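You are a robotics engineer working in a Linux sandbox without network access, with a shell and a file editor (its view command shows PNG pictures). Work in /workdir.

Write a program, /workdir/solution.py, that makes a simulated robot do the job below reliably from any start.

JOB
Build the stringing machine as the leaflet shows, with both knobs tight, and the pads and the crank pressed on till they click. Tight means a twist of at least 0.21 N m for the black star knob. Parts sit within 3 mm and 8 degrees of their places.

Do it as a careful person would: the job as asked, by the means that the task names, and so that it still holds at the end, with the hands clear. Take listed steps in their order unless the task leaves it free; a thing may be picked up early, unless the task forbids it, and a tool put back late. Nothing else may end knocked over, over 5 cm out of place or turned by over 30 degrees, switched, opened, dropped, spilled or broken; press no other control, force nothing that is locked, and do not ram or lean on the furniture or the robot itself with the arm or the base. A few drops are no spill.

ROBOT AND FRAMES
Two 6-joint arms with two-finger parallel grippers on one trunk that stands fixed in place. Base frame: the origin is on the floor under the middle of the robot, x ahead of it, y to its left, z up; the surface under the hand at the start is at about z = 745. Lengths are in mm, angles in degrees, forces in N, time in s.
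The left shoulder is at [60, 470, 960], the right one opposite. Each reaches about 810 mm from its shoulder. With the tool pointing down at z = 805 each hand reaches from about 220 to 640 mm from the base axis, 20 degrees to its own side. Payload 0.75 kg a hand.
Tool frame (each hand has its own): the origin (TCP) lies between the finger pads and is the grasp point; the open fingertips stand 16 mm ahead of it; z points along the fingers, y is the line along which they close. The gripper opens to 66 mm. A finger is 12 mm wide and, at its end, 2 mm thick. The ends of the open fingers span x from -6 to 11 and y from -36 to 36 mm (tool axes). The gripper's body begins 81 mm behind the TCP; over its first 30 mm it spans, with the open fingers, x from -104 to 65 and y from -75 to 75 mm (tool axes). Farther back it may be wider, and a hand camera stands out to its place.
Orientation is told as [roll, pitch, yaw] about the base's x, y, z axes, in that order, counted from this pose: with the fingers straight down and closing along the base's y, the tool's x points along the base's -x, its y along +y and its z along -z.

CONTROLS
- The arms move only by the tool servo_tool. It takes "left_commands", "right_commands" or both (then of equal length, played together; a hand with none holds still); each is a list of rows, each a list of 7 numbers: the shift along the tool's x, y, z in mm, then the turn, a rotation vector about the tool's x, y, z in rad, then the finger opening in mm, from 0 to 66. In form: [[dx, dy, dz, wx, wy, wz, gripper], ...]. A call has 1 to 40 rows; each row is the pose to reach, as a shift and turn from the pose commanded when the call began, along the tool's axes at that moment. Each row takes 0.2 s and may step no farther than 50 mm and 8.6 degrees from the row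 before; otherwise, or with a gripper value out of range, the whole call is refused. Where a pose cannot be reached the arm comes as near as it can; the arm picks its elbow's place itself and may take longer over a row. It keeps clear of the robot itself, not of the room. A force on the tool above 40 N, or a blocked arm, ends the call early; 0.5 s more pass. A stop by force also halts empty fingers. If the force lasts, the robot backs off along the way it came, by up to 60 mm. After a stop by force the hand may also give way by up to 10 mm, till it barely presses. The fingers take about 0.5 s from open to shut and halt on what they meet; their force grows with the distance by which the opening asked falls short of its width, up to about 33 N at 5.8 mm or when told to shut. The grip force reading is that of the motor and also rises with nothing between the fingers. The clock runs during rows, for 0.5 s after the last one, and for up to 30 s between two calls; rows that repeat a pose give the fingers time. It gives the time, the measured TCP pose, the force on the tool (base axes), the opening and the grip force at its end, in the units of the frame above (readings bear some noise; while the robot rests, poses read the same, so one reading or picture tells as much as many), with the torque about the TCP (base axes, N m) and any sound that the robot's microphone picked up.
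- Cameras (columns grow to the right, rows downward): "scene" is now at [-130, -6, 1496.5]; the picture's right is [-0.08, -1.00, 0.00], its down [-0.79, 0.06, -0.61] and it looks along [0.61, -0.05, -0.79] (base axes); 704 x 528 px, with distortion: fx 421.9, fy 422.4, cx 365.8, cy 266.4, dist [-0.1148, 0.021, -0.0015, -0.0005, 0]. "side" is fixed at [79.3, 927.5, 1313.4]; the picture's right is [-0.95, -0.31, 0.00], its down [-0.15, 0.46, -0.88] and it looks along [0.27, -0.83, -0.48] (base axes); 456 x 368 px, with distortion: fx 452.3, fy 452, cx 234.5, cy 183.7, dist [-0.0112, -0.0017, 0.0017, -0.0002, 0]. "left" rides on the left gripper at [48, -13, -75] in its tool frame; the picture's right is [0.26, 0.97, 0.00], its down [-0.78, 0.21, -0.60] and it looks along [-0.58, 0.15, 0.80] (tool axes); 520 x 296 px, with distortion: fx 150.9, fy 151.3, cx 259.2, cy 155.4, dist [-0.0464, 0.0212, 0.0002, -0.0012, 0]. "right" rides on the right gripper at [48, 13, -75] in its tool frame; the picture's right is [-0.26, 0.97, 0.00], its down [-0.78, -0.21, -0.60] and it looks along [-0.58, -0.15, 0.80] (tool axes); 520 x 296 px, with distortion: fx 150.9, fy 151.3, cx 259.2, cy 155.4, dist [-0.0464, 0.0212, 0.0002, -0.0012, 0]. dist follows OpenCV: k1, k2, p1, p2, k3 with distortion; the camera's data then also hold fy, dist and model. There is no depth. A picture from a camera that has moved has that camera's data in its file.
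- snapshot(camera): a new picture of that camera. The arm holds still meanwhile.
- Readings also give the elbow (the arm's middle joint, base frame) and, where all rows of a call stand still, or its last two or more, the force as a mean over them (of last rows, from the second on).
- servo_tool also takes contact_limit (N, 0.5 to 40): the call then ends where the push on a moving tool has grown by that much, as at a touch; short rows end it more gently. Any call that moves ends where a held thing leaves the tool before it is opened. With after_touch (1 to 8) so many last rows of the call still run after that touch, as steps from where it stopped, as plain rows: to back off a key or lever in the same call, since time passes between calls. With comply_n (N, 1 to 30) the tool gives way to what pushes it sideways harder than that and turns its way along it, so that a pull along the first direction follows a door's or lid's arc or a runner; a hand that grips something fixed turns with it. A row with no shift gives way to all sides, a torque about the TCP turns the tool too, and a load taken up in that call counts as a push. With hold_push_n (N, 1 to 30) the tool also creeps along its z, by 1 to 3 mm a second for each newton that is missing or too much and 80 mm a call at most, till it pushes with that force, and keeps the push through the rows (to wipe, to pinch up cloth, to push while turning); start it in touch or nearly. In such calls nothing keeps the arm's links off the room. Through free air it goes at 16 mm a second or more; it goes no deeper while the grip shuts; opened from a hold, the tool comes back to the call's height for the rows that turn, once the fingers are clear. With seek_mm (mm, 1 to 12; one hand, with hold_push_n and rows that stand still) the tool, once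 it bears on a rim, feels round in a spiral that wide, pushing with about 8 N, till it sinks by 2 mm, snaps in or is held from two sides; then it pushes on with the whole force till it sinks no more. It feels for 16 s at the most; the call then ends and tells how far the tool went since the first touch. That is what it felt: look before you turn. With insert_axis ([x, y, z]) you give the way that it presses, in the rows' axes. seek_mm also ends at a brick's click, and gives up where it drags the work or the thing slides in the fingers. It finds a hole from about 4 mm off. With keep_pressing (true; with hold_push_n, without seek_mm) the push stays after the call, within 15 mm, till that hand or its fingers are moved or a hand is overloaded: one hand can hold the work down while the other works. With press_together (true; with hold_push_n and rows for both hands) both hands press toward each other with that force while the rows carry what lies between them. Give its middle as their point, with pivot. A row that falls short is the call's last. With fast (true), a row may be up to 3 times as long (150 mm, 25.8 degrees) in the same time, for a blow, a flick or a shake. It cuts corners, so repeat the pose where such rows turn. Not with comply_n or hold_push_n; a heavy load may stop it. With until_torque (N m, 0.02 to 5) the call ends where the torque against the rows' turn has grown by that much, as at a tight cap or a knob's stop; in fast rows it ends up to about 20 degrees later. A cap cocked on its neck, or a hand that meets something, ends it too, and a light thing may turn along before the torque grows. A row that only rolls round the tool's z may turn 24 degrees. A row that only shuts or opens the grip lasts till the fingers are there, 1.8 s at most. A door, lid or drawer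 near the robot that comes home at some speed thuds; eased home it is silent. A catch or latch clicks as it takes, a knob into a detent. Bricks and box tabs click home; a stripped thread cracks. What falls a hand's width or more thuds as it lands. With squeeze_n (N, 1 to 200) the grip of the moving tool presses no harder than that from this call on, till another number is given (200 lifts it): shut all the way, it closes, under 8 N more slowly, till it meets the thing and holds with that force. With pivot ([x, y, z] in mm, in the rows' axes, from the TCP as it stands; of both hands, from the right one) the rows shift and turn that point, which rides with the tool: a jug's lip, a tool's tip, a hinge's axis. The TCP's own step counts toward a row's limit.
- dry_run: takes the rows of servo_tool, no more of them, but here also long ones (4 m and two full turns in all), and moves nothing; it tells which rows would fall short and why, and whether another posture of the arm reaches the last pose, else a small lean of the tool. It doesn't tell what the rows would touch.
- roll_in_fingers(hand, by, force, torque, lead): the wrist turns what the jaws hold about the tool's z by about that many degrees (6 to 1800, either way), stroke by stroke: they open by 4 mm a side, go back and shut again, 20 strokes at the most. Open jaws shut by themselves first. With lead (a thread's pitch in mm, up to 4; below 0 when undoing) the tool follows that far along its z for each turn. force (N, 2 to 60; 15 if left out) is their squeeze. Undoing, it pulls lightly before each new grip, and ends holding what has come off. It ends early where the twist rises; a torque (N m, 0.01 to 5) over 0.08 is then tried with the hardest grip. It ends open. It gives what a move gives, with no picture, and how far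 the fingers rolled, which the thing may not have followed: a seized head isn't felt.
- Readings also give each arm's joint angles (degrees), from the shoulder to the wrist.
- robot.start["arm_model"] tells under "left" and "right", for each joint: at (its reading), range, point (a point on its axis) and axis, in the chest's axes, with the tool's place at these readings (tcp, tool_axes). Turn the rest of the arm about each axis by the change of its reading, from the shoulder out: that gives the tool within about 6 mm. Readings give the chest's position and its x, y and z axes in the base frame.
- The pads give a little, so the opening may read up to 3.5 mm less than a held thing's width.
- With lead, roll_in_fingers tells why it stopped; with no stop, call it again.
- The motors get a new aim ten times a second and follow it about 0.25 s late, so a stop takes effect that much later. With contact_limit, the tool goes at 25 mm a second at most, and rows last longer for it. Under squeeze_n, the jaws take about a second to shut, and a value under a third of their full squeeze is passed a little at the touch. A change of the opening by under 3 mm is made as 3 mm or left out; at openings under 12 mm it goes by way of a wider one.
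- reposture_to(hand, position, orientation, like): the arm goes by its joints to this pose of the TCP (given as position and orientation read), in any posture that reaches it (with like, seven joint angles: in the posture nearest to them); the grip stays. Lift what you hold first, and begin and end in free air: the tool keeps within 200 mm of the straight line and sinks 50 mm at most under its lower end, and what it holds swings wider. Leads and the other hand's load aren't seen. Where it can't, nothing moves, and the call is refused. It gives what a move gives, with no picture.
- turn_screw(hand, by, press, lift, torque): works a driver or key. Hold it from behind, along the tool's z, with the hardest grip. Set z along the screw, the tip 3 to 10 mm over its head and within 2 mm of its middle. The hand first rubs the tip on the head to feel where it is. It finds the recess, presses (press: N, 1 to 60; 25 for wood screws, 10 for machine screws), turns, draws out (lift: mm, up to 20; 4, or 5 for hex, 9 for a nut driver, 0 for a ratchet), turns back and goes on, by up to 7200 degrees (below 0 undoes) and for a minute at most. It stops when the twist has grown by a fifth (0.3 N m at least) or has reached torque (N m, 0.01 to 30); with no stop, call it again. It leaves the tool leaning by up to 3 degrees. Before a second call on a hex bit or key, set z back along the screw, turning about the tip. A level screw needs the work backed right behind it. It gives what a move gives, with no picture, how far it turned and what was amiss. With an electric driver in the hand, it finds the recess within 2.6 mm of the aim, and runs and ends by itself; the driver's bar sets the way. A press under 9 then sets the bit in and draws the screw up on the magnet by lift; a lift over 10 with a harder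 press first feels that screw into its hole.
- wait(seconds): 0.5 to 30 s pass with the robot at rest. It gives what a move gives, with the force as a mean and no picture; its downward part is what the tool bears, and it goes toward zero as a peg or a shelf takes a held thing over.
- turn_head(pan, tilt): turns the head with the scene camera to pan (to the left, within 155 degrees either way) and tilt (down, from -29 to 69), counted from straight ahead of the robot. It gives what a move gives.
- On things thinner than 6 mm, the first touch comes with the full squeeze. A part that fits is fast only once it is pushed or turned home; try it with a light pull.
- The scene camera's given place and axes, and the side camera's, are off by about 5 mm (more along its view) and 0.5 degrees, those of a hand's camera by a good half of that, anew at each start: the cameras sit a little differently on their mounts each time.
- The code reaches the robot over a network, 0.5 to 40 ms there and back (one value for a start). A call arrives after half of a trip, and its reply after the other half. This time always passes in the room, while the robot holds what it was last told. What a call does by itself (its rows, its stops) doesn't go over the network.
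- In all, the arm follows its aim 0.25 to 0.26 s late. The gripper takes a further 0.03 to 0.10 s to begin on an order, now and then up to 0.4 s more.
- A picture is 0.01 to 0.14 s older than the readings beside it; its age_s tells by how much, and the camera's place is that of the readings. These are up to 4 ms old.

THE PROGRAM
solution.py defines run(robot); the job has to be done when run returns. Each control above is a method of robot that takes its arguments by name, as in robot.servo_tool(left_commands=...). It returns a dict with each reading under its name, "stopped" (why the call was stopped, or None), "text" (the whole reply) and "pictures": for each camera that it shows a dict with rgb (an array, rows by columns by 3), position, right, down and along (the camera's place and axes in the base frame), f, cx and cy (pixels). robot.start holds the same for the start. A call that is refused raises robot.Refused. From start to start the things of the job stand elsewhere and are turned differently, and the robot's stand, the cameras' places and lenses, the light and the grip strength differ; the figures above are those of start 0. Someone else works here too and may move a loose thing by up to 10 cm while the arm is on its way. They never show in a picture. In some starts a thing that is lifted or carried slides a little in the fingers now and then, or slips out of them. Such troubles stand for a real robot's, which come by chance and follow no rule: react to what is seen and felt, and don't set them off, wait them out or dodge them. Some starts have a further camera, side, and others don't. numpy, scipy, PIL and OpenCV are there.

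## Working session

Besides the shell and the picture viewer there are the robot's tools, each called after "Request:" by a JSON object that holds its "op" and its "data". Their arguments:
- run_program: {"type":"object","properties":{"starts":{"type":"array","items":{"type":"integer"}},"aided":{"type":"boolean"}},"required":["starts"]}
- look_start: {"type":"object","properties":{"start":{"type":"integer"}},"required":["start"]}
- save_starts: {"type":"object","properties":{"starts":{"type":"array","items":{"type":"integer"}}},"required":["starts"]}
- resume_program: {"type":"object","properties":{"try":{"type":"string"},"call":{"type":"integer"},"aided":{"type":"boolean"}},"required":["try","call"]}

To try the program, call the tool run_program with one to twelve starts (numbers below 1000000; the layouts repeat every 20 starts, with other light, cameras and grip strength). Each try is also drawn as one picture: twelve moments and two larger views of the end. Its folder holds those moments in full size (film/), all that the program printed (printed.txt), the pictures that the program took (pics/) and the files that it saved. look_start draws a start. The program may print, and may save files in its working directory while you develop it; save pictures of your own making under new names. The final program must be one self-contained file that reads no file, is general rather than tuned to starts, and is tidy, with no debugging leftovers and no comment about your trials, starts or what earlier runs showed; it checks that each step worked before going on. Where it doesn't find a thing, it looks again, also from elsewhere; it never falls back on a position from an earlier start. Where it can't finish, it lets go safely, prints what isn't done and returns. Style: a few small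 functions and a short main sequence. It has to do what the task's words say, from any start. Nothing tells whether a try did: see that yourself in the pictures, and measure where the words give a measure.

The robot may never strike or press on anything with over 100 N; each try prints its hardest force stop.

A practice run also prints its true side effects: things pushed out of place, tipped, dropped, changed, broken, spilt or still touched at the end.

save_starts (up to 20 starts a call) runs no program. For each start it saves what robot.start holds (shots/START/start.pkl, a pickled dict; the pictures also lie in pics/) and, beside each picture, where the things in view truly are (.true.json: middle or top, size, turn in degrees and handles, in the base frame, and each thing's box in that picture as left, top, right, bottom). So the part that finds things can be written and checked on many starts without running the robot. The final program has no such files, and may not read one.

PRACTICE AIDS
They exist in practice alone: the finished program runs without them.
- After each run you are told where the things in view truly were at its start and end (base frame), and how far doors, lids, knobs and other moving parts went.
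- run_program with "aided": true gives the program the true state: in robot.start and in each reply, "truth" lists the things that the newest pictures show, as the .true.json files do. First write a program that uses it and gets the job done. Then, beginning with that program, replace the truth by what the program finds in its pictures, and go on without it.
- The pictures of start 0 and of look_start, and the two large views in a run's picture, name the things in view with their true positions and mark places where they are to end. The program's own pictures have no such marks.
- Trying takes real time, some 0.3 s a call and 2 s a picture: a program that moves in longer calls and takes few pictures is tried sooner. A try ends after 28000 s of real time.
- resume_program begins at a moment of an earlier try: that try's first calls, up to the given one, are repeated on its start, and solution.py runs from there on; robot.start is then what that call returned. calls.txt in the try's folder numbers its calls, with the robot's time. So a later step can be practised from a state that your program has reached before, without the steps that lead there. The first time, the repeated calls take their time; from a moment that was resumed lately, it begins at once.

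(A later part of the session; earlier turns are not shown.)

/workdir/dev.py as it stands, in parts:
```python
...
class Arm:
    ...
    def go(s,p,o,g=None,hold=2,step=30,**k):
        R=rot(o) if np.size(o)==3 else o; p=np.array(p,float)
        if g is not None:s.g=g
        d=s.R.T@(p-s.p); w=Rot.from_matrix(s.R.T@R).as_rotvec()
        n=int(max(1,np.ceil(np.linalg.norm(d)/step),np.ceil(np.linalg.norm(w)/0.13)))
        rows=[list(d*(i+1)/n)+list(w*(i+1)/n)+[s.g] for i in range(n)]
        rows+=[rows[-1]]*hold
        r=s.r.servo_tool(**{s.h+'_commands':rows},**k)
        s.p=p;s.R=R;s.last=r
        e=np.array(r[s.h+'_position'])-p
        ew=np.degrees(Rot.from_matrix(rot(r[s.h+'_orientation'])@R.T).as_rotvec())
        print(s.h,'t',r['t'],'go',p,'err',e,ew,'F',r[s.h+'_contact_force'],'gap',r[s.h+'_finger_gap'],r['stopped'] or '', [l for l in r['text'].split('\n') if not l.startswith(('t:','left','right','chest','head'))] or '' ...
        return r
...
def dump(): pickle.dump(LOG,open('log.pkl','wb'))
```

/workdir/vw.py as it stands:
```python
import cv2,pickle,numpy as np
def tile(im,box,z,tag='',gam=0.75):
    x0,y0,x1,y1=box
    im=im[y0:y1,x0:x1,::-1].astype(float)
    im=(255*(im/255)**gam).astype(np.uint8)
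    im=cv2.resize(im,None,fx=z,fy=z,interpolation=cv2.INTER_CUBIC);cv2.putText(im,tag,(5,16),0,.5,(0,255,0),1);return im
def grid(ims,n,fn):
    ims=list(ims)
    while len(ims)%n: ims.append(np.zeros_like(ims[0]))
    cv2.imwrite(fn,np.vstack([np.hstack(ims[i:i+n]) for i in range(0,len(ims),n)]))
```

```bash
mkdir -p /workdir/src; cd /workdir; cat > src/a_geom.py <<'E'
import itertools

import cv2
import numpy as np
from scipy.spatial import ConvexHull
from scipy.spatial.transform import Rotation

X, Y, Z = np.eye(3)
DEG = np.pi / 180

# ---------------------------------------------------------------- poses (4 x 4 matrices, mm)


def unit(v):
    return v / np.maximum(np.linalg.norm(v, axis=-1, keepdims=True), 1e-12)


def spin(vector):
    return cv2.Rodrigues(np.asarray(vector, float))[0]


def spin_of(matrix):
    return Rotation.from_matrix(matrix[:3, :3]).as_rotvec()


def pose(place=(0, 0, 0), axes=None):
    out = np.eye(4)
    out[:3, 3] = place
    if axes is not None:
        out[:3, :3] = axes
    return out


def flat(x, y, z, yaw=0.0):
    return pose((x, y, z), spin(Z * yaw))


def inverse(p):
    return pose(-p[:3, :3].T @ p[:3, 3], p[:3, :3].T)


def carry(p, points):
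    return np.asarray(points, float) @ p[:3, :3].T + p[:3, 3]


def nudged(p, step):
    """The pose shifted by step[:3] and turned about its own origin by step[3:], in outer axes."""
    return pose(p[:3, 3] + step[:3], spin(step[3:]) @ p[:3, :3])


def shifted(p, shift):
    return pose(p[:3, 3] + shift, p[:3, :3])


def gap_between(p, origin):
    """The step that nudges origin onto p."""
    return np.r_[p[:3, 3] - origin[:3, 3], spin_of(p[:3, :3] @ origin[:3, :3].T)]


def yaw_of(p):
    return np.arctan2(p[1, 0], p[0, 0])


def wrapped(angle, period=2 * np.pi):
    return (angle + period / 2) % period - period / 2


# ---------------------------------------------------------------- shapes made of convex solids


def circle(radius, at=(0, 0), sides=32):
    angles = (np.arange(sides) + 0.5) * 2 * np.pi / sides
    return radius * (1 + 3.3 / sides ** 2) * np.c_[np.cos(angles), np.sin(angles)] + at


def oblong(x0, x1, y0, y1):
    return np.array([[x0, y0], [x1, y0], [x1, y1], [x0, y1]], float)


def square(side, at=(0, 0)):
    return oblong(-side / 2, side / 2, -side / 2, side / 2) + at


def level(outline, z):
    return np.c_[outline, np.full(len(outline), float(z))]


def prism(outline, z0, z1):
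    return np.r_[level(outline, z0), level(outline, z1)]


def rod(radius, z0, z1, at=(0, 0), chamfer=0.0):
    sides = 32 if radius > 9.5 else 16
    body = prism(circle(radius, at, sides), z0, z1 - chamfer)
    return np.r_[body, level(circle(radius - chamfer, at, sides), z1)] if chamfer else body


class Shape:
    """Convex solids (point sets) and rims (outline, height, facing) that show as edges."""

    def __init__(self, solids, rims=(), spacing=2.5):
        self.solids, lines = [], []
        for points in solids:
            hull = ConvexHull(points)
            planes = hull.equations[np.unique(hull.equations.round(5) + 0.0, axis=0, return_index=True)[1]]
            middle = (points.min(0) + points.max(0)) / 2
            self.solids.append((planes, middle, np.linalg.norm(points - middle, axis=1).max()))
            for i, (corners, others) in enumerate(zip(hull.simplices, hull.neighbors)):
                for k, j in enumerate(others):
                    n0, n1 = hull.equations[i, :3], hull.equations[j, :3]
                    if i < j and n0 @ n1 < 0.9999:
                        a, b = points[np.delete(corners, k)]
                        lines.append((a, b, n0, n1))
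        for outline, z, facing in rims:
            ring = level(outline, z)
            lines += [(a, b, Z * facing, Z * 0) for a, b in zip(ring, np.roll(ring, -1, 0))]
        samples = []
        for a, b, n0, n1 in lines:
            length = np.linalg.norm(b - a)
            count = int(np.ceil(length / spacing - 0.01)) or 1
            samples += [np.r_[a + (b - a) * (k + 0.5) / count, (b - a) / length, n0, n1, length / count]
                        for k in range(count)]
        samples = np.array(samples)
        self.points, self.tangents, self.n0, self.n1 = np.split(samples[:, :12], 4, axis=1)
        self.lengths = samples[:, 12]
        self.sharp = (self.n0 * self.n1).sum(1) < 0.8
        self.hulls = list(solids)
        self.corners = np.vstack(solids)
        self.middle = (self.corners.min(0) + self.corners.max(0)) / 2
        self.radius = np.linalg.norm(self.corners - self.middle, axis=1).max()

    def facing(self, eye):
        """Indices of the edge samples that face the eye or lie on the outline."""
        sight = unit(eye - self.points)
        f0, f1 = (sight * self.n0).sum(1), (sight * self.n1).sum(1)
        return np.flatnonzero((self.sharp & (np.maximum(f0, f1) > 0.03)) | (f0 * f1 < 0))

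    def hides(self, eye, points, margin=-0.25):
        """Which points lie behind the shape, grown by margin, as seen from the eye."""
        rays = points - eye
        span = (rays * rays).sum(1)
        hidden = np.zeros(len(points), bool)

        def passing(rows, middle, radius):
            along = np.clip(rays[rows] @ (middle - eye) / span[rows], 0, 1)
            miss = eye + rays[rows] * along[:, None] - middle
            return rows[(miss * miss).sum(1) < (radius + 2 * abs(margin)) ** 2]

        close = passing(np.arange(len(points)), self.middle, self.radius)
        for planes, middle, radius in self.solids if len(close) else ():
            rows = passing(close, middle, radius)
            if len(rows):
                slope = rays[rows] @ planes[:, :3].T
                cut = (margin - planes[:, :3] @ eye - planes[:, 3]) / np.where(slope == 0, 1e-9, slope)
                enter = np.where(slope < 0, cut, 0).max(1)
                leave = np.where(slope >= 0, cut, 1).min(1)
                hidden[rows] |= np.maximum(enter, 0) < np.minimum(leave, 1)
        return hidden
E
cat > src/b_view.py <<'E'


# ---------------------------------------------------------------- pictures and edge fitting


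class Body:
    """A shape at a pose. sure (6 x 6) weighs a step away from the pose in guess; None fixes the pose."""

    def __init__(self, shape, at, sure=None, margin=-0.25):
        self.shape, self.pose, self.guess, self.sure, self.margin = shape, at, at, sure, margin


def sureness(shift, turn):
    """The weights for spreads in mm and in degrees, each one value or three."""
    return np.diag(1 / np.r_[np.ones(3) * shift, np.ones(3) * turn * DEG] ** 2)


class View:
    """A picture with its lens and the camera's pose."""

    def __init__(self, picture):
        self.rgb = picture["rgb"]
        self.smooth = cv2.GaussianBlur(self.rgb.astype(np.float32), (0, 0), 0.7)
        self.focal = np.array([picture["f"], picture.get("fy", picture["f"])])
        self.centre = np.array([picture["cx"], picture["cy"]])
        self.dist = np.array(picture.get("dist", np.zeros(5)), float)
        axes = np.array([picture["right"], picture["down"], picture["along"]], float).T
        self.told = pose(picture["position"], Rotation.from_matrix(axes).as_matrix())
        self.pose = self.guess = self.told
        self.sure = None

    def pixels(self, points):
        local = carry(inverse(self.pose), points)
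        depth = np.maximum(local[:, 2], 1e-3)
        x, y = local[:, 0] / depth, local[:, 1] / depth
        k1, k2, p1, p2, k3 = self.dist
        r2 = x * x + y * y
        gain = 1 + r2 * (k1 + r2 * (k2 + r2 * k3))
        bent = np.c_[x * gain + 2 * p1 * x * y + p2 * (r2 + 2 * x * x),
                     y * gain + 2 * p2 * x * y + p1 * (r2 + 2 * y * y)]
        return np.clip(bent * self.focal + self.centre, -1e4, 1e4)

    def rays(self, pixels):
        lens = np.array([[self.focal[0], 0, self.centre[0]], [0, self.focal[1], self.centre[1]], [0, 0, 1]])
        straight = cv2.undistortPointsIter(np.asarray(pixels, float).reshape(-1, 1, 2), lens, self.dist,
                                           None, None, (3, 30, 1e-8)).reshape(-1, 2)
        return np.c_[straight, np.ones(len(straight))] @ self.pose[:3, :3].T

    def on_level(self, pixels, z):
        rays = self.rays(pixels)
        return self.pose[:3, 3] + rays * ((z - self.pose[2, 3]) / rays[:, 2])[:, None]

    def inside(self, pixels, border=3):
        size = np.array(self.rgb.shape[1::-1])
        return ((pixels > border) & (pixels < size - 1 - border)).all(1)

    def colours(self, pixels):
        where = pixels.reshape(len(pixels), -1, 2).astype(np.float32)
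        found = cv2.remap(self.smooth, where, None, cv2.INTER_LINEAR, borderMode=cv2.BORDER_REPLICATE)
        return found.reshape(*pixels.shape[:-1], 3)

    def unhidden(self, points, bodies):
        seen = np.ones(len(points), bool)
        for body in bodies:
            back = inverse(body.pose)
            seen &= ~body.shape.hides(carry(back, self.pose[:3, 3]), carry(back, points), body.margin)
        return seen


class Edges:
    """The edge samples of some bodies that a view shows, and the picture's edges near them."""

    def __init__(self, view, bodies, blockers):
        self.view, self.bodies = view, bodies
        picks = [body.shape.facing(carry(inverse(body.pose), view.pose[:3, 3])) for body in bodies]
        self.owner = np.concatenate([np.full(len(p), i) for i, p in enumerate(picks)])
        self.index = np.concatenate(picks)
        self.local = np.vstack([b.shape.points[p] for b, p in zip(bodies, picks)])
        steps = np.vstack([b.shape.tangents[p] * b.shape.lengths[p, None] @ b.pose[:3, :3].T
                           for b, p in zip(bodies, picks)])
        points = self.points()
        self.at = view.pixels(points)
        along = (view.pixels(points + 0.1 * steps) - self.at) * 10
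        self.normal = unit(along[:, ::-1] * [1, -1])
        self.weight = np.minimum(np.linalg.norm(along, axis=1) / 3, 1)
        self.keep(view.inside(self.at))
        self.keep(view.unhidden(self.points(), list(bodies) + list(blockers)))

    def keep(self, rows):
        for name in ("owner", "index", "local", "at", "normal", "weight"):
            setattr(self, name, getattr(self, name)[rows])

    def points(self):
        poses = np.array([body.pose for body in self.bodies])[self.owner]
        return np.einsum("nij,nj->ni", poses[:, :3, :3], self.local) + poses[:, :3, 3]

    def search(self, reach):
        """Notes each step in colour along the samples' normals, within reach pixels."""
        offsets = np.arange(-np.ceil(reach) - 1.5, np.ceil(reach) + 1.6, 0.5)
        line = self.at[:, None] + self.normal[:, None] * offsets[:, None]
        beside = (self.normal[:, ::-1] * [1, -1])[:, None]
        colours = sum(self.view.colours(line + beside * k) for k in (-1, 0, 1)) / 3
        slope = np.linalg.norm(colours[:, 2:] - colours[:, :-2], axis=2)
        slope /= np.sqrt(colours[:, 1:-1].mean(2) / 150 + 0.25)
        low, mid, high = slope[:, :-2], slope[:, 1:-1], slope[:, 2:]
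        self.found = offsets[2:-2] + 0.25 * (low - high) / np.minimum(low - 2 * mid + high, -1e-6)
        self.strength = np.where((mid > low) & (mid >= high), np.clip((mid - 3) / 12, 0, 1), 0)
        self.strength *= np.sqrt(mid / (slope.max(1, keepdims=True) + 1e-6))
        self.found = np.where(self.strength > 0, self.found, 0)

    def misfit(self, points, tolerance):
        """Each sample's distance from its likeliest edge in pixels, and the trust in that edge."""
        moved = ((self.view.pixels(points) - self.at) * self.normal).sum(1)
        apart = self.found - moved[:, None]
        trust = self.strength / (1 + (apart / tolerance) ** 2) ** 2
        rows, best = np.arange(len(points)), trust.argmax(1)
        return apart[rows, best], trust[rows, best]

    def slopes(self, points):
        """How each sample's pixel moves along its normal for a shift of its point."""
        axes = self.view.pose[:3, :3]
        local = (points - self.view.pose[:3, 3]) @ axes
        scaled = self.normal * self.view.focal / local[:, 2:]
        return np.c_[scaled, -(scaled * local[:, :2]).sum(1) / local[:, 2]] @ axes.T
E
cat > shp0.py <<'E'
from lib import *
P0=dict(bx0=-160,bx1=285,bw=60,bh=28,pivr=8,pivh=36,pivc=2.5,bushx=60,bushr=10,bushh=10,bushi=4.5,spx=240,flr=22,flh=4,colr=16,colh=35,spr=6,sph=80,sqs=9,sqh=92,
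 s0=-140,s1=190,sy=42,sr=4,
 ringr=27,ringh=12,ringi=8.7,
 barl=170,barw=24,barh=12,bari=8.7,barx=60,barj=4.7,postx=150,posts=12,posth=70,studr=4,studh=82,
 tows=40,towh=45,towi=13.2,
 hubs=36,hubh=12,hubi=13.2,armh=10,armw=10,pinx=45,piny=70,pinr=3.5,pinh=22,tailx=-35,tailw=14,tailh=10,tipl=10,
 knobr=16,knobz=7,knobh=22,bossr=8,
 padr=9,padh=20,padc=1.5,headr=10,headz=22,headh=42,headc=1.5,shr=4,
 whr=26.5,whh=10,whi=6.7,drr=22,drh=34,drf=4,drc=16,dri=6.7,
 crs=22,crh=12,cri=10,crw=7,cra0=0,cra1=8,crl=60,hx=52,hr=8,hh=40,hc=2,
 holr=11,holh=24,holi=5,lbx=165,lby=100,rbx=165,rby=105)
def base(p):
    h=p['bh']
    return Shape([prism(oblong(p['bx0'],p['bx1'],-p['bw'],p['bw']),0,h),rod(p['pivr'],h,h+p['pivh'],chamfer=p['pivc']),rod(p['bushr'],h,h+p['bushh'],(p['bushx'],0)),
      rod(p['flr'],h,h+p['flh'],(p['spx'],0)),rod(p['colr'],h,h+p['colh'],(p['spx'],0)),rod(p['spr'],h,h+p['sph'],(p['spx'],0)),prism(square(p['sqs'],(p['spx'],0)),h+p['sph'],h+p['sqh'])],
      [(circle(p['bushi'],(p['bushx'],0),16),h+p['bushh'],1)]+[(circle(p['sr'],(x,y*p['sy']),12),h+.5,1) for x in (p['s0'],p['s1']) for y in (-1,1)])
def ring(p): return Shape([rod(p['ringr'],0,p['ringh'])],[(circle(p['ringi']),p['ringh'],1)])
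def bar(p):
    h=p['barh']
    return Shape([prism(oblong(-p['barl'],p['barl'],-p['barw'],p['barw']),0,h)]+[s for k in(-1,1) for s in (prism(square(p['posts'],(k*p['postx'],0)),h,p['posth']),rod(p['studr'],p['posth'],p['studh'],(k*p['postx'],0)))],
      [(circle(p['bari']),h,1)]+[(circle(p['barj'],(k*p['barx'],0),16),h,1) for k in (-1,1)])
def tower(p): return Shape([prism(square(p['tows']),0,p['towh'])],[(square(p['towi']),p['towh'],1)])
def fork(p):
    S=[prism(square(p['hubs']),0,p['hubh']),prism(oblong(p['tailx'],0,-p['tailw'],p['tailw']),0,p['tailh'])]
    for k in (-1,1):
        t=np.array([p['pinx'],k*p['piny']]);r=np.array([p.get('rootx',5),k*p.get('rooty',8)]);d=unit(t-r);n=np.array([-d[1],d[0]])*p['armw']
        a=np.radians(np.arange(-90,91,22.5));tip=t+np.outer(np.cos(a),d*p['tipl'])+np.outer(np.sin(a),n)
        S+=[prism(np.r_[[r+n,r-n],tip],0,p['armh']),rod(p['pinr'],p['armh'],p['pinh'],t)]
    return Shape(S,[(square(p['hubi']),p['hubh'],1)])
def knob(p):
    a=np.arange(6)*np.pi/3
    return Shape([prism(p['knobr']*np.c_[np.cos(a),np.sin(a)],p['knobz'],p['knobh']),rod(p['bossr'],0,p['knobz'])])
def pad(p): return Shape([rod(p['padr'],0,p['padh'],chamfer=p['padc'])])
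def pin(p): return Shape([rod(p['headr'],p['headz'],p['headh'],chamfer=p['headc']),rod(p['shr'],0,p['headz'])])
def wheel(p): return Shape([rod(p['whr'],0,p['whh'])],[(circle(p['whi']),p['whh'],1)])
def drum(p): return Shape([rod(p['drr'],0,p['drf']),rod(p['drc'],p['drf'],p['drh']-p['drf']),rod(p['drr'],p['drh']-p['drf'],p['drh'])],[(circle(p['dri']),p['drh'],1)])
def crank(p): return Shape([prism(square(p['crs']),0,p['crh']),prism(oblong(5,p['crl'],-p['crw'],p['crw']),p['cra0'],p['cra1']),rod(p['hr'],p['cra1'],p['hh'],(p['hx'],0),p['hc'])],[(square(p['cri']),p['crh'],1)])
def holder(p): return Shape([rod(p['holr'],0,p['holh'])],[(circle(p['holi'],(0,0),16),p['holh'],1)])
def lboard(p): return Shape([prism(oblong(-p['lbx'],p['lbx'],-p['lby'],p['lby']),0,9)],spacing=4)
def rboard(p): return Shape([prism(oblong(-p['rbx'],p['rbx'],-p['rby'],p['rby']),0,9)],spacing=4)
def finger(side):
    pts=np.array([[10.5,0,15],[1,0,15],[10.5,2,15],[1,2,15],[27,0,-42],[27,10,-42],[-20,0,-50],[-20,18,-50],[20,20,-40]],float)
    cyl=np.array([[x,u,z] for u in (5,26) for x,z in ((29,-46),(31,-52),(28,-58),(22,-62),(22,-80),(-24,-80),(-24,-50),(24,-42))],float)
    return Shape([pts*[1,side,1],cyl*[1,side,1]])
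FING={s:finger(s) for s in (-1,1)}
def mount(h):
    s=1 if h=='left' else -1
    A=np.array([[s*.256,.9667,0],[-.7755,s*.2053,-.597],[-.5772,s*.1528,.8022]]).T
    return pose((48,-13*s,-75),Rotation.from_matrix(A).as_matrix())
def fingers(view,h,gap,margin=2.):
    T=view.pose@inverse(mount(h))
    return [Body(FING[s],T@pose((0,s*gap/2,0)),margin=margin) for s in (-1,1)]
def draw(view,E,z=2,box=None,gam=.75,tr=None):
    im=(255*(view.rgb[:,:,::-1]/255.)**gam).astype(np.uint8)
    x0,y0,x1,y1=box or (0,0,im.shape[1],im.shape[0])
    im=cv2.resize(im[y0:y1,x0:x1],None,fx=z,fy=z,interpolation=cv2.INTER_CUBIC)
    if E is not None and len(E.owner):
        for k,u in enumerate(view.pixels(E.points())):
            c=(0,255,0) if tr is None or tr[k]>.15 else (0,0,255)
            x,y=np.round((u-[x0,y0]+.5)*z-.5).astype(int)
            if 0<=x<im.shape[1] and 0<=y<im.shape[0]: im[y:y+1+(z>2),x:x+1+(z>2)]=c
    return im
def start0():
    return [['base',base,flat(438,62,745,-90*DEG)],['ring',ring,flat(398,371,754)],['bar',bar,flat(269,-31,745,95*DEG)],['pin',pin,flat(268,383,754)],
    ['towerL',tower,flat(405,284,754,18*DEG)],['towerR',tower,flat(396,-413,754,0)],['forkL',fork,flat(558,400,754,74*DEG)],['forkR',fork,flat(564,-386,754,-140*DEG)],
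    ['wheel',wheel,flat(276,-266,754)],['drum',drum,flat(386,-274,754)],['knobR',knob,flat(391,-345,754,90*DEG)],
    ['pad0',pad,flat(303,334,754)],['pad1',pad,flat(357,455,754)],['pad2',pad,flat(383,-464,745)],['pad3',pad,flat(264,-373,754)],['crank',crank,flat(324,-379,754,-90*DEG)],
    ['holder',holder,flat(310,305,754)],['lboard',lboard,flat(413,357,745,-3*DEG)],['rboard',rboard,flat(396,-357,745,-2*DEG)]]
E
cat > lib.py <<'E'
import glob,os
for _f in sorted(glob.glob('/workdir/src/*.py')): exec(compile(open(_f).read(),_f,'exec'))
import pickle,time
np.set_printoptions(precision=2,suppress=True,linewidth=170)
E
cat > t1.py <<'E'
from shp0 import *
from vw import grid
B=[Body(f(P0),T) for n,f,T in start0()]
L=pickle.load(open('runs/004_start0/log.pkl','rb'))
ims=[]
for i in (3,6,24,37,45,52):
    l=L[i];v=View(l['pic']);t=time.time();E=Edges(v,B,fingers(v,l['hand'],66));print(time.time()-t,len(E.at))
    ims.append(draw(v,E,2,(60,0,460,230)))
grid(ims,2,'v/a.png')
E
python3 t1.py
```

```text
0.00856637954711914 959
0.005877494812011719 434
0.018970489501953125 1258
0.009250402450561523 770
0.015253067016601562 1115
0.014358758926391602 2105
```

View /workdir/v/a.png

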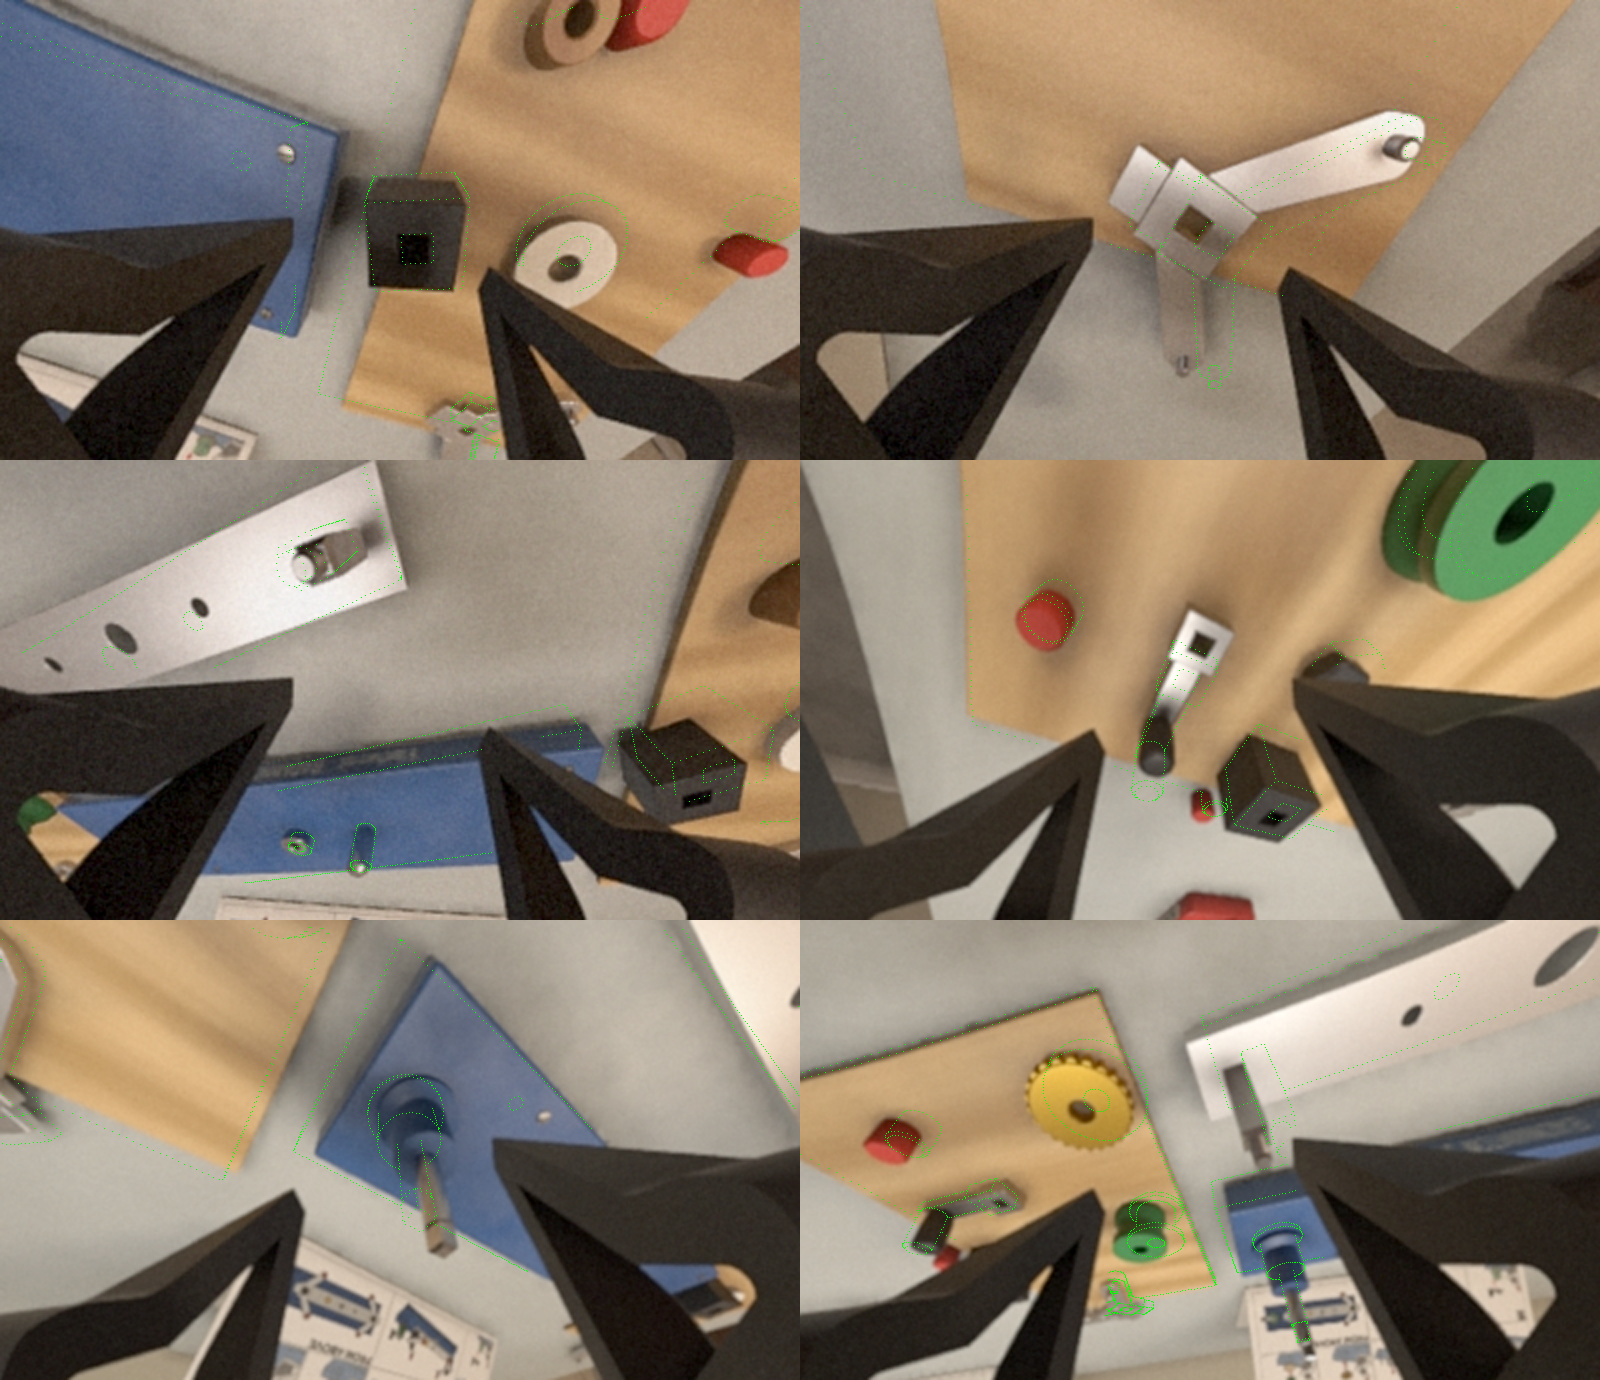

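```bash
cd /workdir; cat > ba.py <<'E'
from shp0 import *
import dev
def chain(h,q):
    s=-1 if h=='left' else 1
    q=np.radians(q); R=np.eye(3);p=np.array([60,-470*s,960.]);ax=[];pt=[]
    for a,ang,link in ((s*Z,q[0],(0,0,0)),(Y,q[1],(-60,0,300)),(Y,q[2],(0,0,0)),(s*Z,q[3],(0,0,300)),(Y,q[4],(0,0,0)),(s*Z,q[5],(0,0,199.7))):
        if link==(-60,0,300): link=(60,0,300)
        ax.append(R@a);pt.append(p);R=R@spin(a*ang);p=p+R@np.array(link,float)
    return pose(p,R),np.array(ax),np.array(pt)
def getq(l): q=l['read'][l['hand']+'_joint angles'];return np.array(q[:2]+q[3:])
def fit_view(v,B,blk,guess,S,reaches,start=None):
    v.pose=guess if start is None else start
    for reach in reaches:
        E=Edges(v,B,blk(v))
        if len(E.at)<10: return 0,E
        E.search(reach);P=E.points()
        for it in range(4):
            r,t=E.misfit(P,reach*(.6 if it<2 else .35));w=t*E.weight/(0.2+0.1*reach**2)
            g=E.slopes(P);J=-np.c_[g,np.cross(P-v.pose[:3,3],g)]
            H=J.T@(J*w[:,None])+S;b=J.T@(w*r)-S@gap_between(v.pose,guess)
            v.pose=nudged(v.pose,np.linalg.solve(H,b))
    r,t=E.misfit(P,1.);E.H=H
    return (t*E.weight).sum(),E
if __name__=='__main__':
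    from vw import grid
    B=[Body(f(P0),T) for n,f,T in start0()];names=[n for n,f,T in start0()]
    good=[b for n,b in zip(names,B) if n[:3] in('rin','tow','pad','whe','dru','pin','kno','bar')]
    rest=[b for b in B if b not in good]
    L=pickle.load(open('runs/004_start0/log.pkl','rb'))[:54]
    rng=np.random.default_rng(0);out=[]
    for i,l in enumerate(L):
        v=View(l['pic']);h=l['hand'];best=(0,v.told)
        T,ax,pt=chain(h,getq(l))
        for k in range(25):
            st=nudged(v.told,rng.normal(size=6)*[4,4,3,.035,.035,.04])
            s,E=fit_view(v,good,lambda v:fingers(v,h,66)+rest,v.told,sureness(6,4),(8,5,3,2),st)
            if s>best[0]: best=(s,v.pose,E.weight.sum())
        v.pose=best[1];out.append(best)
        d=gap_between(v.pose@inverse(mount(h)),v.told@inverse(mount(h)));Rt=T[:3,:3]
        print(i,l['tag'],h,'%.0f %.2f'%(best[0],best[0]/best[-1] if best[0] else 0),'w',d[:3].round(1),(d[3:]/DEG).round(1),'tool',(Rt.T@d[3:]/DEG).round(1),'fk',gap_between(T@mount(h),v.told)[:3].round(1),flush=True)
    pickle.dump(out,open('init.pkl','wb'))
E
time python3 ba.py
```

```text
0 ring left 197 0.69 w [-0.4  4.3  2.4] [-2.9  0.8  5.3] tool [ 2.9  0.7 -5.4] fk [ 0.2 -0.5  0.2]
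1 ring left 178 0.70 w [3.6 4.9 4.1] [-2.1 -0.1  6. ] tool [-0.2 -2.  -6. ] fk [-0.   0.   0.3]
2 ring left 146 0.48 w [-4.8  3.9  0.9] [-3.   0.3  5.3] tool [ 0.9  2.4 -5.5] fk [-0.2 -0.1  0.2]
3 tower left 176 0.65 w [-1.   3.5  3.8] [-3.1  0.8  4.9] tool [ 3.1  0.7 -5. ] fk [ 0.  -0.3  0.1]
4 tower left 181 0.56 w [4.4 3.2 3. ] [-2.3  1.7  4.8] tool [ 1.8 -1.2 -5.2] fk [-0.2 -0.2  0.4]
5 tower left 195 0.68 w [-6.2  2.1  2.4] [-3.   0.5  4.6] tool [ 0.8  2.6 -4.8] fk [-0.  -0.3  0.1]
6 fork left 0 0.00 w [0. 0. 0.] [0. 0. 0.] tool [0. 0. 0.] fk [ 0.5 -0.3  0.3]
7 fork left 12 0.46 w [ 1.8 -0.4  1.1] [-0.8  0.5  2.2] tool [ 0.4 -0.5 -2.3] fk [ 0.  -0.3  0. ]
8 fork left 27 0.59 w [-8.9  3.3 -1.6] [-0.6 -0.5  4. ] tool [ 0.1  0.1 -4.1] fk [0.4 0.2 0.4]
9 pad left 94 0.72 w [-0.   3.2  3.2] [-1.9  0.7  5.7] tool [ 1.9  0.6 -5.7] fk [ 0.5 -0.2  0.2]
10 pad left 67 0.31 w [4.9 5.7 5.9] [-1.8  0.5 -2.6] tool [ 1.8 -1.3  2.4] fk [-0.1  0.   0.5]
11 pad left 112 0.67 w [-5.   3.7  0.9] [-2.8 -0.4  5.4] tool [ 1.2  1.9 -5.7] fk [0.7 0.  0.7]
12 pin left 110 0.62 w [-1.3  1.9  3.7] [-2.4  1.   5.3] tool [ 2.4  0.9 -5.4] fk [ 0.4 -0.6  0.9]
13 pin left 141 0.59 w [4. 3. 4.] [-2.7  0.8  5.2] tool [ 1.  -2.  -5.5] fk [-0.1  0.   0.7]
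14 pin left 147 0.66 w [-6.2  0.5  3.7] [-2.3  1.6  5.6] tool [-0.7  2.7 -5.6] fk [ 0.4 -0.5  1. ]
15 holder left 198 0.66 w [-0.9  2.7  3.3] [-2.4  1.2  5.5] tool [ 2.4  1.1 -5.6] fk [ 0.1 -0.4  0.6]
16 holder left 147 0.63 w [4.1 3.7 3.8] [-2.7  1.1  5.5] tool [ 1.3 -1.8 -5.8] fk [ 0.4 -0.6  0.8]
17 holder left 103 0.72 w [-5.5  1.4  2.6] [-1.9  1.6  5.6] tool [-0.9  2.5 -5.5] fk [ 0.4 -0.4  0.8]
18 knob left 138 0.50 w [-5.8  4.9  2.4] [-2.   0.7  4.7] tool [ 1.9  0.6 -4.7] fk [-0.1 -0.3  0.3]
19 knob left 120 0.63 w [0.8 2.8 4.1] [-2.1  1.6  5.6] tool [ 1.8 -0.4 -5.9] fk [-0.  -0.6  0.7]
20 knob left 49 0.74 w [-6.4 -2.7  2.5] [-1.2  1.6  6.2] tool [-2.   2.1 -5.9] fk [-0.  -0.2  0.4]
21 pivot left 0 0.00 w [0. 0. 0.] [0. 0. 0.] tool [0. 0. 0.] fk [-0.4 -0.4 -0.1]
22 pivot left 82 0.61 w [ -0.4 -16.5   2.2] [-0.9  1.8  0.2] tool [ 1.6 -0.9 -0.7] fk [-0.7 -0.2  0.2]
23 pivot left 87 0.53 w [-2.3 -0.5 -9.5] [0.8 2.3 3.9] tool [-2.5  2.1 -3.3] fk [-0.5 -0.7  0.4]
24 barL left 260 0.61 w [-1.4  3.8  2.1] [-2.2  1.8  4.5] tool [ 2.3  0.3 -4.8] fk [-0.1 -0.4  0.2]
25 barL left 198 0.59 w [5.4 1.7 5.9] [-1.9  2.1  5.1] tool [ 0.3 -2.3 -5.4] fk [-0.  -0.3  0.4]
26 barL left 72 0.34 w [-6.8  4.   5.7] [-3.2  1.7  1.4] tool [ 2.   2.6 -2. ] fk [-0.5 -0.4  0.3]
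27 barC left 128 0.87 w [-5.2  8.6 17.9] [-1.5 -6.1  4.6] tool [-2.5 -6.  -4.3] fk [-0.1 -0.5  0.4]
28 barC left 92 0.50 w [ 4.5  0.4 -0.8] [-1.3  3.8  4.8] tool [ 2.8 -1.3 -5.4] fk [-0.4 -0.2  0. ]
29 barC left 153 0.80 w [-5.2  4.5 -0.3] [-2.5  2.3  4.1] tool [ 0.1  3.8 -3.7] fk [ 0.2 -0.3  0.1]
30 wheel right 229 0.47 w [-0.4  6.6 -0.3] [ 1.7 -1.8  1.6] tool [-1.7 -1.8 -1.6] fk [ 0.7  1.7 -0.2]
31 wheel right 179 0.47 w [-2.   6.2  0.6] [1.5 0.6 1.5] tool [-0.7  1.6 -1.4] fk [ 0.5  1.6 -0.4]
32 wheel right 174 0.47 w [-0.5  5.7  0.5] [ 1.9 -2.5  1.3] tool [ 1.  -2.9 -1.5] fk [ 0.8  1.7 -0.6]
33 drum right 175 0.57 w [1.1 5.5 1.2] [ 2.1 -1.3  1.8] tool [-2.1 -1.3 -1.8] fk [ 1.2  1.4 -0.4]
34 drum right 203 0.50 w [-1.1  5.3  1.3] [ 1.8 -1.1  2.3] tool [-2.4  0.7 -2. ] fk [ 0.8  1.  -0.7]
35 drum right 176 0.47 w [-0.4  4.6  0.8] [ 1.9 -3.1  1.4] tool [ 1.5 -3.1 -1.7] fk [ 1.   1.3 -0.5]
36 crank right 170 0.57 w [0.7 4.2 0.1] [ 1.5 -2.7  1.9] tool [-1.5 -2.7 -1.9] fk [ 1.   1.5 -0. ]
37 crank right 174 0.50 w [-0.   4.5 -0.1] [ 1.1 -1.2  1.8] tool [-1.9  0.  -1.5] fk [ 1.   1.7 -0. ]
38 crank right 182 0.56 w [1.4 1.6 1.6] [ 0.9 -1.6  1.6] tool [ 0.7 -1.5 -1.7] fk [ 0.3  1.4 -0.2]
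39 knob right 161 0.52 w [ 1.3  4.3 -0.1] [ 1.4 -1.9  1.7] tool [-1.4 -1.9 -1.7] fk [ 1.1  1.1 -0.2]
40 knob right 186 0.58 w [0.  4.1 0.3] [ 1.4 -1.4  2.1] tool [-2.3  0.1 -1.8] fk [ 1.   1.6 -0.3]
41 knob right 209 0.55 w [-0.2  3.6  1.3] [ 0.4 -2.6  1.1] tool [ 1.8 -1.6 -1.5] fk [ 0.4  1.4 -0.7]
42 fork right 0 0.00 w [0. 0. 0.] [0. 0. 0.] tool [0. 0. 0.] fk [ 1.   1.  -0.2]
43 fork right 17 0.97 w [ 3.5  0.1 -1.1] [ 1.6 -1.   1.6] tool [-2.   0.6 -1.3] fk [ 0.7  1.1 -0.7]
44 fork right 14 0.53 w [ 1.8 -0.5  1.2] [ 0.6 -2.1  1.1] tool [ 1.3 -1.5 -1.4] fk [ 0.9  0.9 -0.4]
45 spindle right 71 0.66 w [ 4.   6.7 -9.4] [2.3 0.8 1.8] tool [-2.4 -1.2 -1.5] fk [ 0.6  1.4 -0.3]
46 spindle right 146 0.46 w [-1.9  6.6  1. ] [ 1.2 -1.2  2.4] tool [-1.9 -1.2 -1.9] fk [ 0.3  1.6 -0.4]
47 spindle right 139 0.53 w [5.2 5.1 3.6] [ 1.4 -1.4  1.8] tool [ 1.  -0.8 -2.3] fk [ 0.3  1.3 -0.6]
48 bush right 21 0.45 w [0.2 4.4 2. ] [ 2.3 -0.9  2.2] tool [-1.2 -2.3 -2. ] fk [ 0.8  1.7 -0.3]
49 bush right 11 0.15 w [-1.6 -2.9  1.1] [-1.  -0.6 -2.4] tool [ 1.8 -0.6  2. ] fk [ 0.4  1.8 -0.6]
50 bush right 114 0.66 w [-6.2  3.6 -0.9] [ 3.5 -1.9  0.8] tool [ 2.6 -2.7 -1.8] fk [ 0.2  1.  -0.8]
51 barR right 214 0.45 w [-3.   5.3  3.7] [ 2.9 -1.2  2.2] tool [-1.3 -3.  -2. ] fk [ 0.2  1.6 -0.5]
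52 barR right 275 0.53 w [-5.9  8.  -0.3] [ 1.2 -0.5  2.3] tool [-1.9 -0.5 -1.7] fk [ 0.5  1.4 -0.2]
53 barR right 200 0.60 w [0.6 4.2 0.7] [ 1.8 -1.7  1.1] tool [ 1.7 -1.1 -1.8] fk [0.5 1.4 0.1]
real	0m40.666s
user	0m40.792s
sys	0m0.048s
```

```bash
cd /workdir; cat > ba2.py <<'E'
from ba import *
from vw import grid
import json,sys
def basis(h,q,cam):
    "6 x n: camera step per parameter"
    T,ax,pt=chain(h,q);c=cam[:3,3];Rt=T[:3,:3]
    tw=np.c_[np.cross(ax,c-pt),ax]*DEG
    com=[((pt[1]+pt[2])/2,0.8),((pt[2]+pt[4])/2,0.8),(T[:3,3]-Rt[:,2]*110,1.0)]
    tau=[sum(np.cross(p-pt[j],-Z*m*9.81e-3)@ax[j] for p,m in com[k:]) for j,k in ((1,0),(2,1),(3,2),(4,2))]
    cols=list(tw)+[tw[j]*t for j,t in zip((1,2,3,4),tau)]
    cols+=[np.r_[Rt[:,k],0,0,0] for k in range(3)]+[np.r_[0,0,0,Rt[:,k]*DEG] for k in range(3)]
    cols+=[np.r_[e,0,0,0] for e in (X,Y,Z)]+[np.r_[np.cross(e,c-pt[0]),e]*DEG for e in (X,Y)]
    return np.array(cols).T
SIG=np.r_[[3]*6,.3,.5,1,1,[3]*3,[1]*3,[4]*3,1,1];NB=len(SIG)
class Prob:
    def __init__(s,L,objs,P):
        s.L=L;s.V=[View(l['pic']) for l in L];s.names=[o[0] for o in objs];s.fn=[o[1] for o in objs];s.P=dict(P)
        s.B=[Body(f(P),T) for n,f,T in objs];s.P0=dict(P)
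        s.A=[basis(l['hand'],getq(l),v.told) for l,v in zip(L,s.V)]
        s.th={h:np.zeros(NB) for h in('left','right')};s.res=np.zeros((len(L),6))
    def setp(s):
        for l,v,A,r in zip(s.L,s.V,s.A,s.res): v.pose=nudged(v.told,A@s.th[l['hand']]+r)
    def step(s,reach,keys,rs=(.5,.15),iters=3,loose=('base','holder','lboard','rboard'),skip=()):
        s.setp();nb=len(s.B);nv=len(s.V)
        D={}
        for k in keys:
            Q=dict(s.P);Q[k]+=1e-3
            for f in set(s.fn):
                if k in used(f):
                    a=s.B[s.fn.index(f)].shape;b=f(Q)
                    from scipy.spatial import cKDTree
                    d,ix=cKDTree(b.points).query(a.points);dd=(b.points[ix]-a.points)/1e-3;dd[d>5e-3]=0
                    D[k,f]=dd
        Es=[]
        for l,v in zip(s.L,s.V):
            E=Edges(v,s.B,fingers(v,l['hand'],l['read'][l['hand']+'_finger_gap'],3.))
            E.keep(np.linalg.norm(E.points()-v.pose[:3,3],axis=1)<420)
            E.keep(~np.isin(E.owner,[s.names.index(n) for n in skip]))
            if len(E.at): E.search(reach)
            E.dl=np.zeros((len(E.at),3,len(keys)))
            for (k,f),dd in D.items():
                m=np.isin(E.owner,[i for i in range(nb) if s.fn[i] is f]);E.dl[m,:,keys.index(k)]=dd[E.index[m]]
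            Es.append(E)
        n=2*NB+6*nv+6*nb+len(keys);o1=2*NB;o2=o1+6*nv;o3=o2+6*nb
        for it in range(iters):
            H=np.zeros((n,n));b=np.zeros(n);tot=0;ss=0;sw=0
            for i,(l,v,E) in enumerate(zip(s.L,s.V,Es)):
                if not len(E.at): continue
                P=E.points();r,t=E.misfit(P,reach*.45);w=t*E.weight/(.3+.1*reach**2);g=E.slopes(P);E.tr=t
                tot+=(E.misfit(P,1.)[1]*E.weight).sum();ss+=(w*r*r).sum();sw+=w.sum()
                Jc=-np.c_[g,np.cross(P-v.pose[:3,3],g)]
                ps=np.array([x.pose for x in s.B])[E.owner]
                Jo=np.c_[g,np.cross(P-ps[:,:3,3],g)];Jb=np.zeros((len(P),nb,6));Jb[np.arange(len(P)),E.owner]=Jo
                Js=np.einsum('ni,nij,njk->nk',g,ps[:,:3,:3],E.dl)
                J=np.c_[Jc@s.A[i],Jc,Jb.reshape(len(P),-1),Js]
                ix=np.r_[np.arange(NB)+NB*(l['hand']=='right'),o1+6*i+np.arange(6),np.arange(o2,n)]
                H[np.ix_(ix,ix)]+=J.T@(J*w[:,None]);b[ix]+=J.T@(w*r)
            x=np.r_[s.th['left'],s.th['right'],s.res.ravel(),np.concatenate([gap_between(o.pose,o.guess) for o in s.B]),[s.P[k]-s.P0[k] for k in keys]]
            sg=np.r_[SIG,SIG,np.tile(np.r_[[rs[0]]*3,[rs[1]*DEG]*3],nv),np.concatenate([[10,10,.01,1e-4,1e-4,.05] if nm in loose else [3,3,.01,1e-4,1e-4,.05] if nm[:4] in('fork','cran') else [.1,.1,.01,1e-4,1e-4,.01] for nm in s.names]),[5]*len(keys)]
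            C=np.linalg.inv(H+np.diag(sg**-2.));d=C@(b-x/sg**2)
            s.th['left']+=d[:NB];s.th['right']+=d[NB:o1];s.res+=d[o1:o2].reshape(-1,6)
            for j,o in enumerate(s.B): o.pose=nudged(o.pose,d[o2+6*j:o2+6*j+6])
            for k,e in zip(keys,d[o3:]): s.P[k]+=e
            for E in Es: E.local=E.local+E.dl@d[o3:]
            s.setp()
        sh={f:f(s.P) for f in set(s.fn)}
        for o,f in zip(s.B,s.fn): o.shape=sh[f]
        s.Es=Es;s.sd=dict(zip(keys,np.sqrt(np.diag(C)[o3:])));s.thsd=np.sqrt(np.diag(C)[:o1])
        print('reach',reach,'score %.0f rms %.2f'%(tot,np.sqrt(ss/sw)),flush=True)
    def save(s,fn): pickle.dump((s.P,s.th,s.res,[o.pose for o in s.B]),open(fn,'wb'))
    def load(s,fn,over={},views=True):
        P,th,res,ps=pickle.load(open(fn,'rb'));s.P.update(P);s.P.update(over);s.P0.update(over)
        if views: s.th,s.res=th,res
        for o,p,f in zip(s.B,ps,s.fn): o.pose=p;o.shape=f(s.P)
        s.setp()
    def show(s,items,n,fn='v/a.png',z=3):
        ims=[]
        for i,box in items:
            l=s.L[i];v=s.V[i];E=Edges(v,s.B,fingers(v,l['hand'],l['read'][l['hand']+'_finger_gap']));E.search(1.5);im=draw(v,E,z,box,tr=E.misfit(E.points(),1.)[1]);cv2.putText(im,str(i),(3,15),0,.5,(255,255,0));ims.append(im)
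        grid(ims,n,fn)
_u={}
def used(f):
    if f not in _u:
        class D(dict):
            def __getitem__(s,k): _u[f].add(k);return dict.__getitem__(s,k)
        _u[f]=set();f(D(P0))
    return _u[f]
if __name__=='__main__':
    L=pickle.load(open('runs/004_start0/log.pkl','rb'))[:54];init=pickle.load(open('init.pkl','rb'))
    p=Prob(L,start0(),P0)
    for h in p.th:
        ix=[i for i,l in enumerate(L) if l['hand']==h and init[i][0]>90];W=np.r_[[1/1.5]*3,[1/(.6*DEG)]*3]
        A=np.vstack([p.A[i]*W[:,None] for i in ix]);y=np.concatenate([gap_between(init[i][1],p.V[i].told)*W for i in ix]);w=np.ones(len(y))
        for k in range(20):
            th=np.linalg.solve(A.T@(A*w[:,None])+np.diag(SIG**-2.),A.T@(w*y));w=1/(1+(y-A@th)**2/2)
        p.th[h]=th;print(th)
    for r in (6,4,3): p.step(r,[],rs=(.3,.1),skip=('base','forkL','forkR','crank','holder','lboard','rboard'))
    p.save('s1.pkl');print(p.th)
    p.show([(i,(60,0,460,230)) for i in (3,6,21,37,45,52)],2,z=2)
E
time python3 ba2.py
```

```text
[-1.1  0.2 -0.4  3.3 -0.2  1.4  0.   0.   0.   0.2  0.4  3.  -1.5  0.2  0.2 -0.4 -1.7  3.3  1.1 -0.3 -0.1]
[-0.1 -0.5 -0.1  1.  -1.8 -2.2  0.   0.  -0.1 -0.1 -0.3  0.7  0.4 -0.1 -0.5 -0.3 -5.4 -0.8 -1.  -0.   0. ]
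reach 6 score 6255 rms 0.75
reach 4 score 6536 rms 0.60
reach 3 score 6659 rms 0.51
{'left': array([-1.2,  0.7, -0.3,  3.5, -0.4,  1. , -0. , -0. ,  0.3,  0.5, -0.1,  2.9, -1.9,  0. ,  0.1, -0.4, -3.3,  2.9,  0.6, -0.3, -0.4]), 'right': array([-0.2,  0.3,  0.1,  0.9, -2.2, -2.3, -0. , -0. , -0.1, -0.4, -1.2,  1.3, -0.1,  0.1, -0.3, -0.4, -8. , -0.7, -1.7,  0.2, -0.4])}
real	0m3.604s
user	0m4.243s
sys	0m0.224s
```

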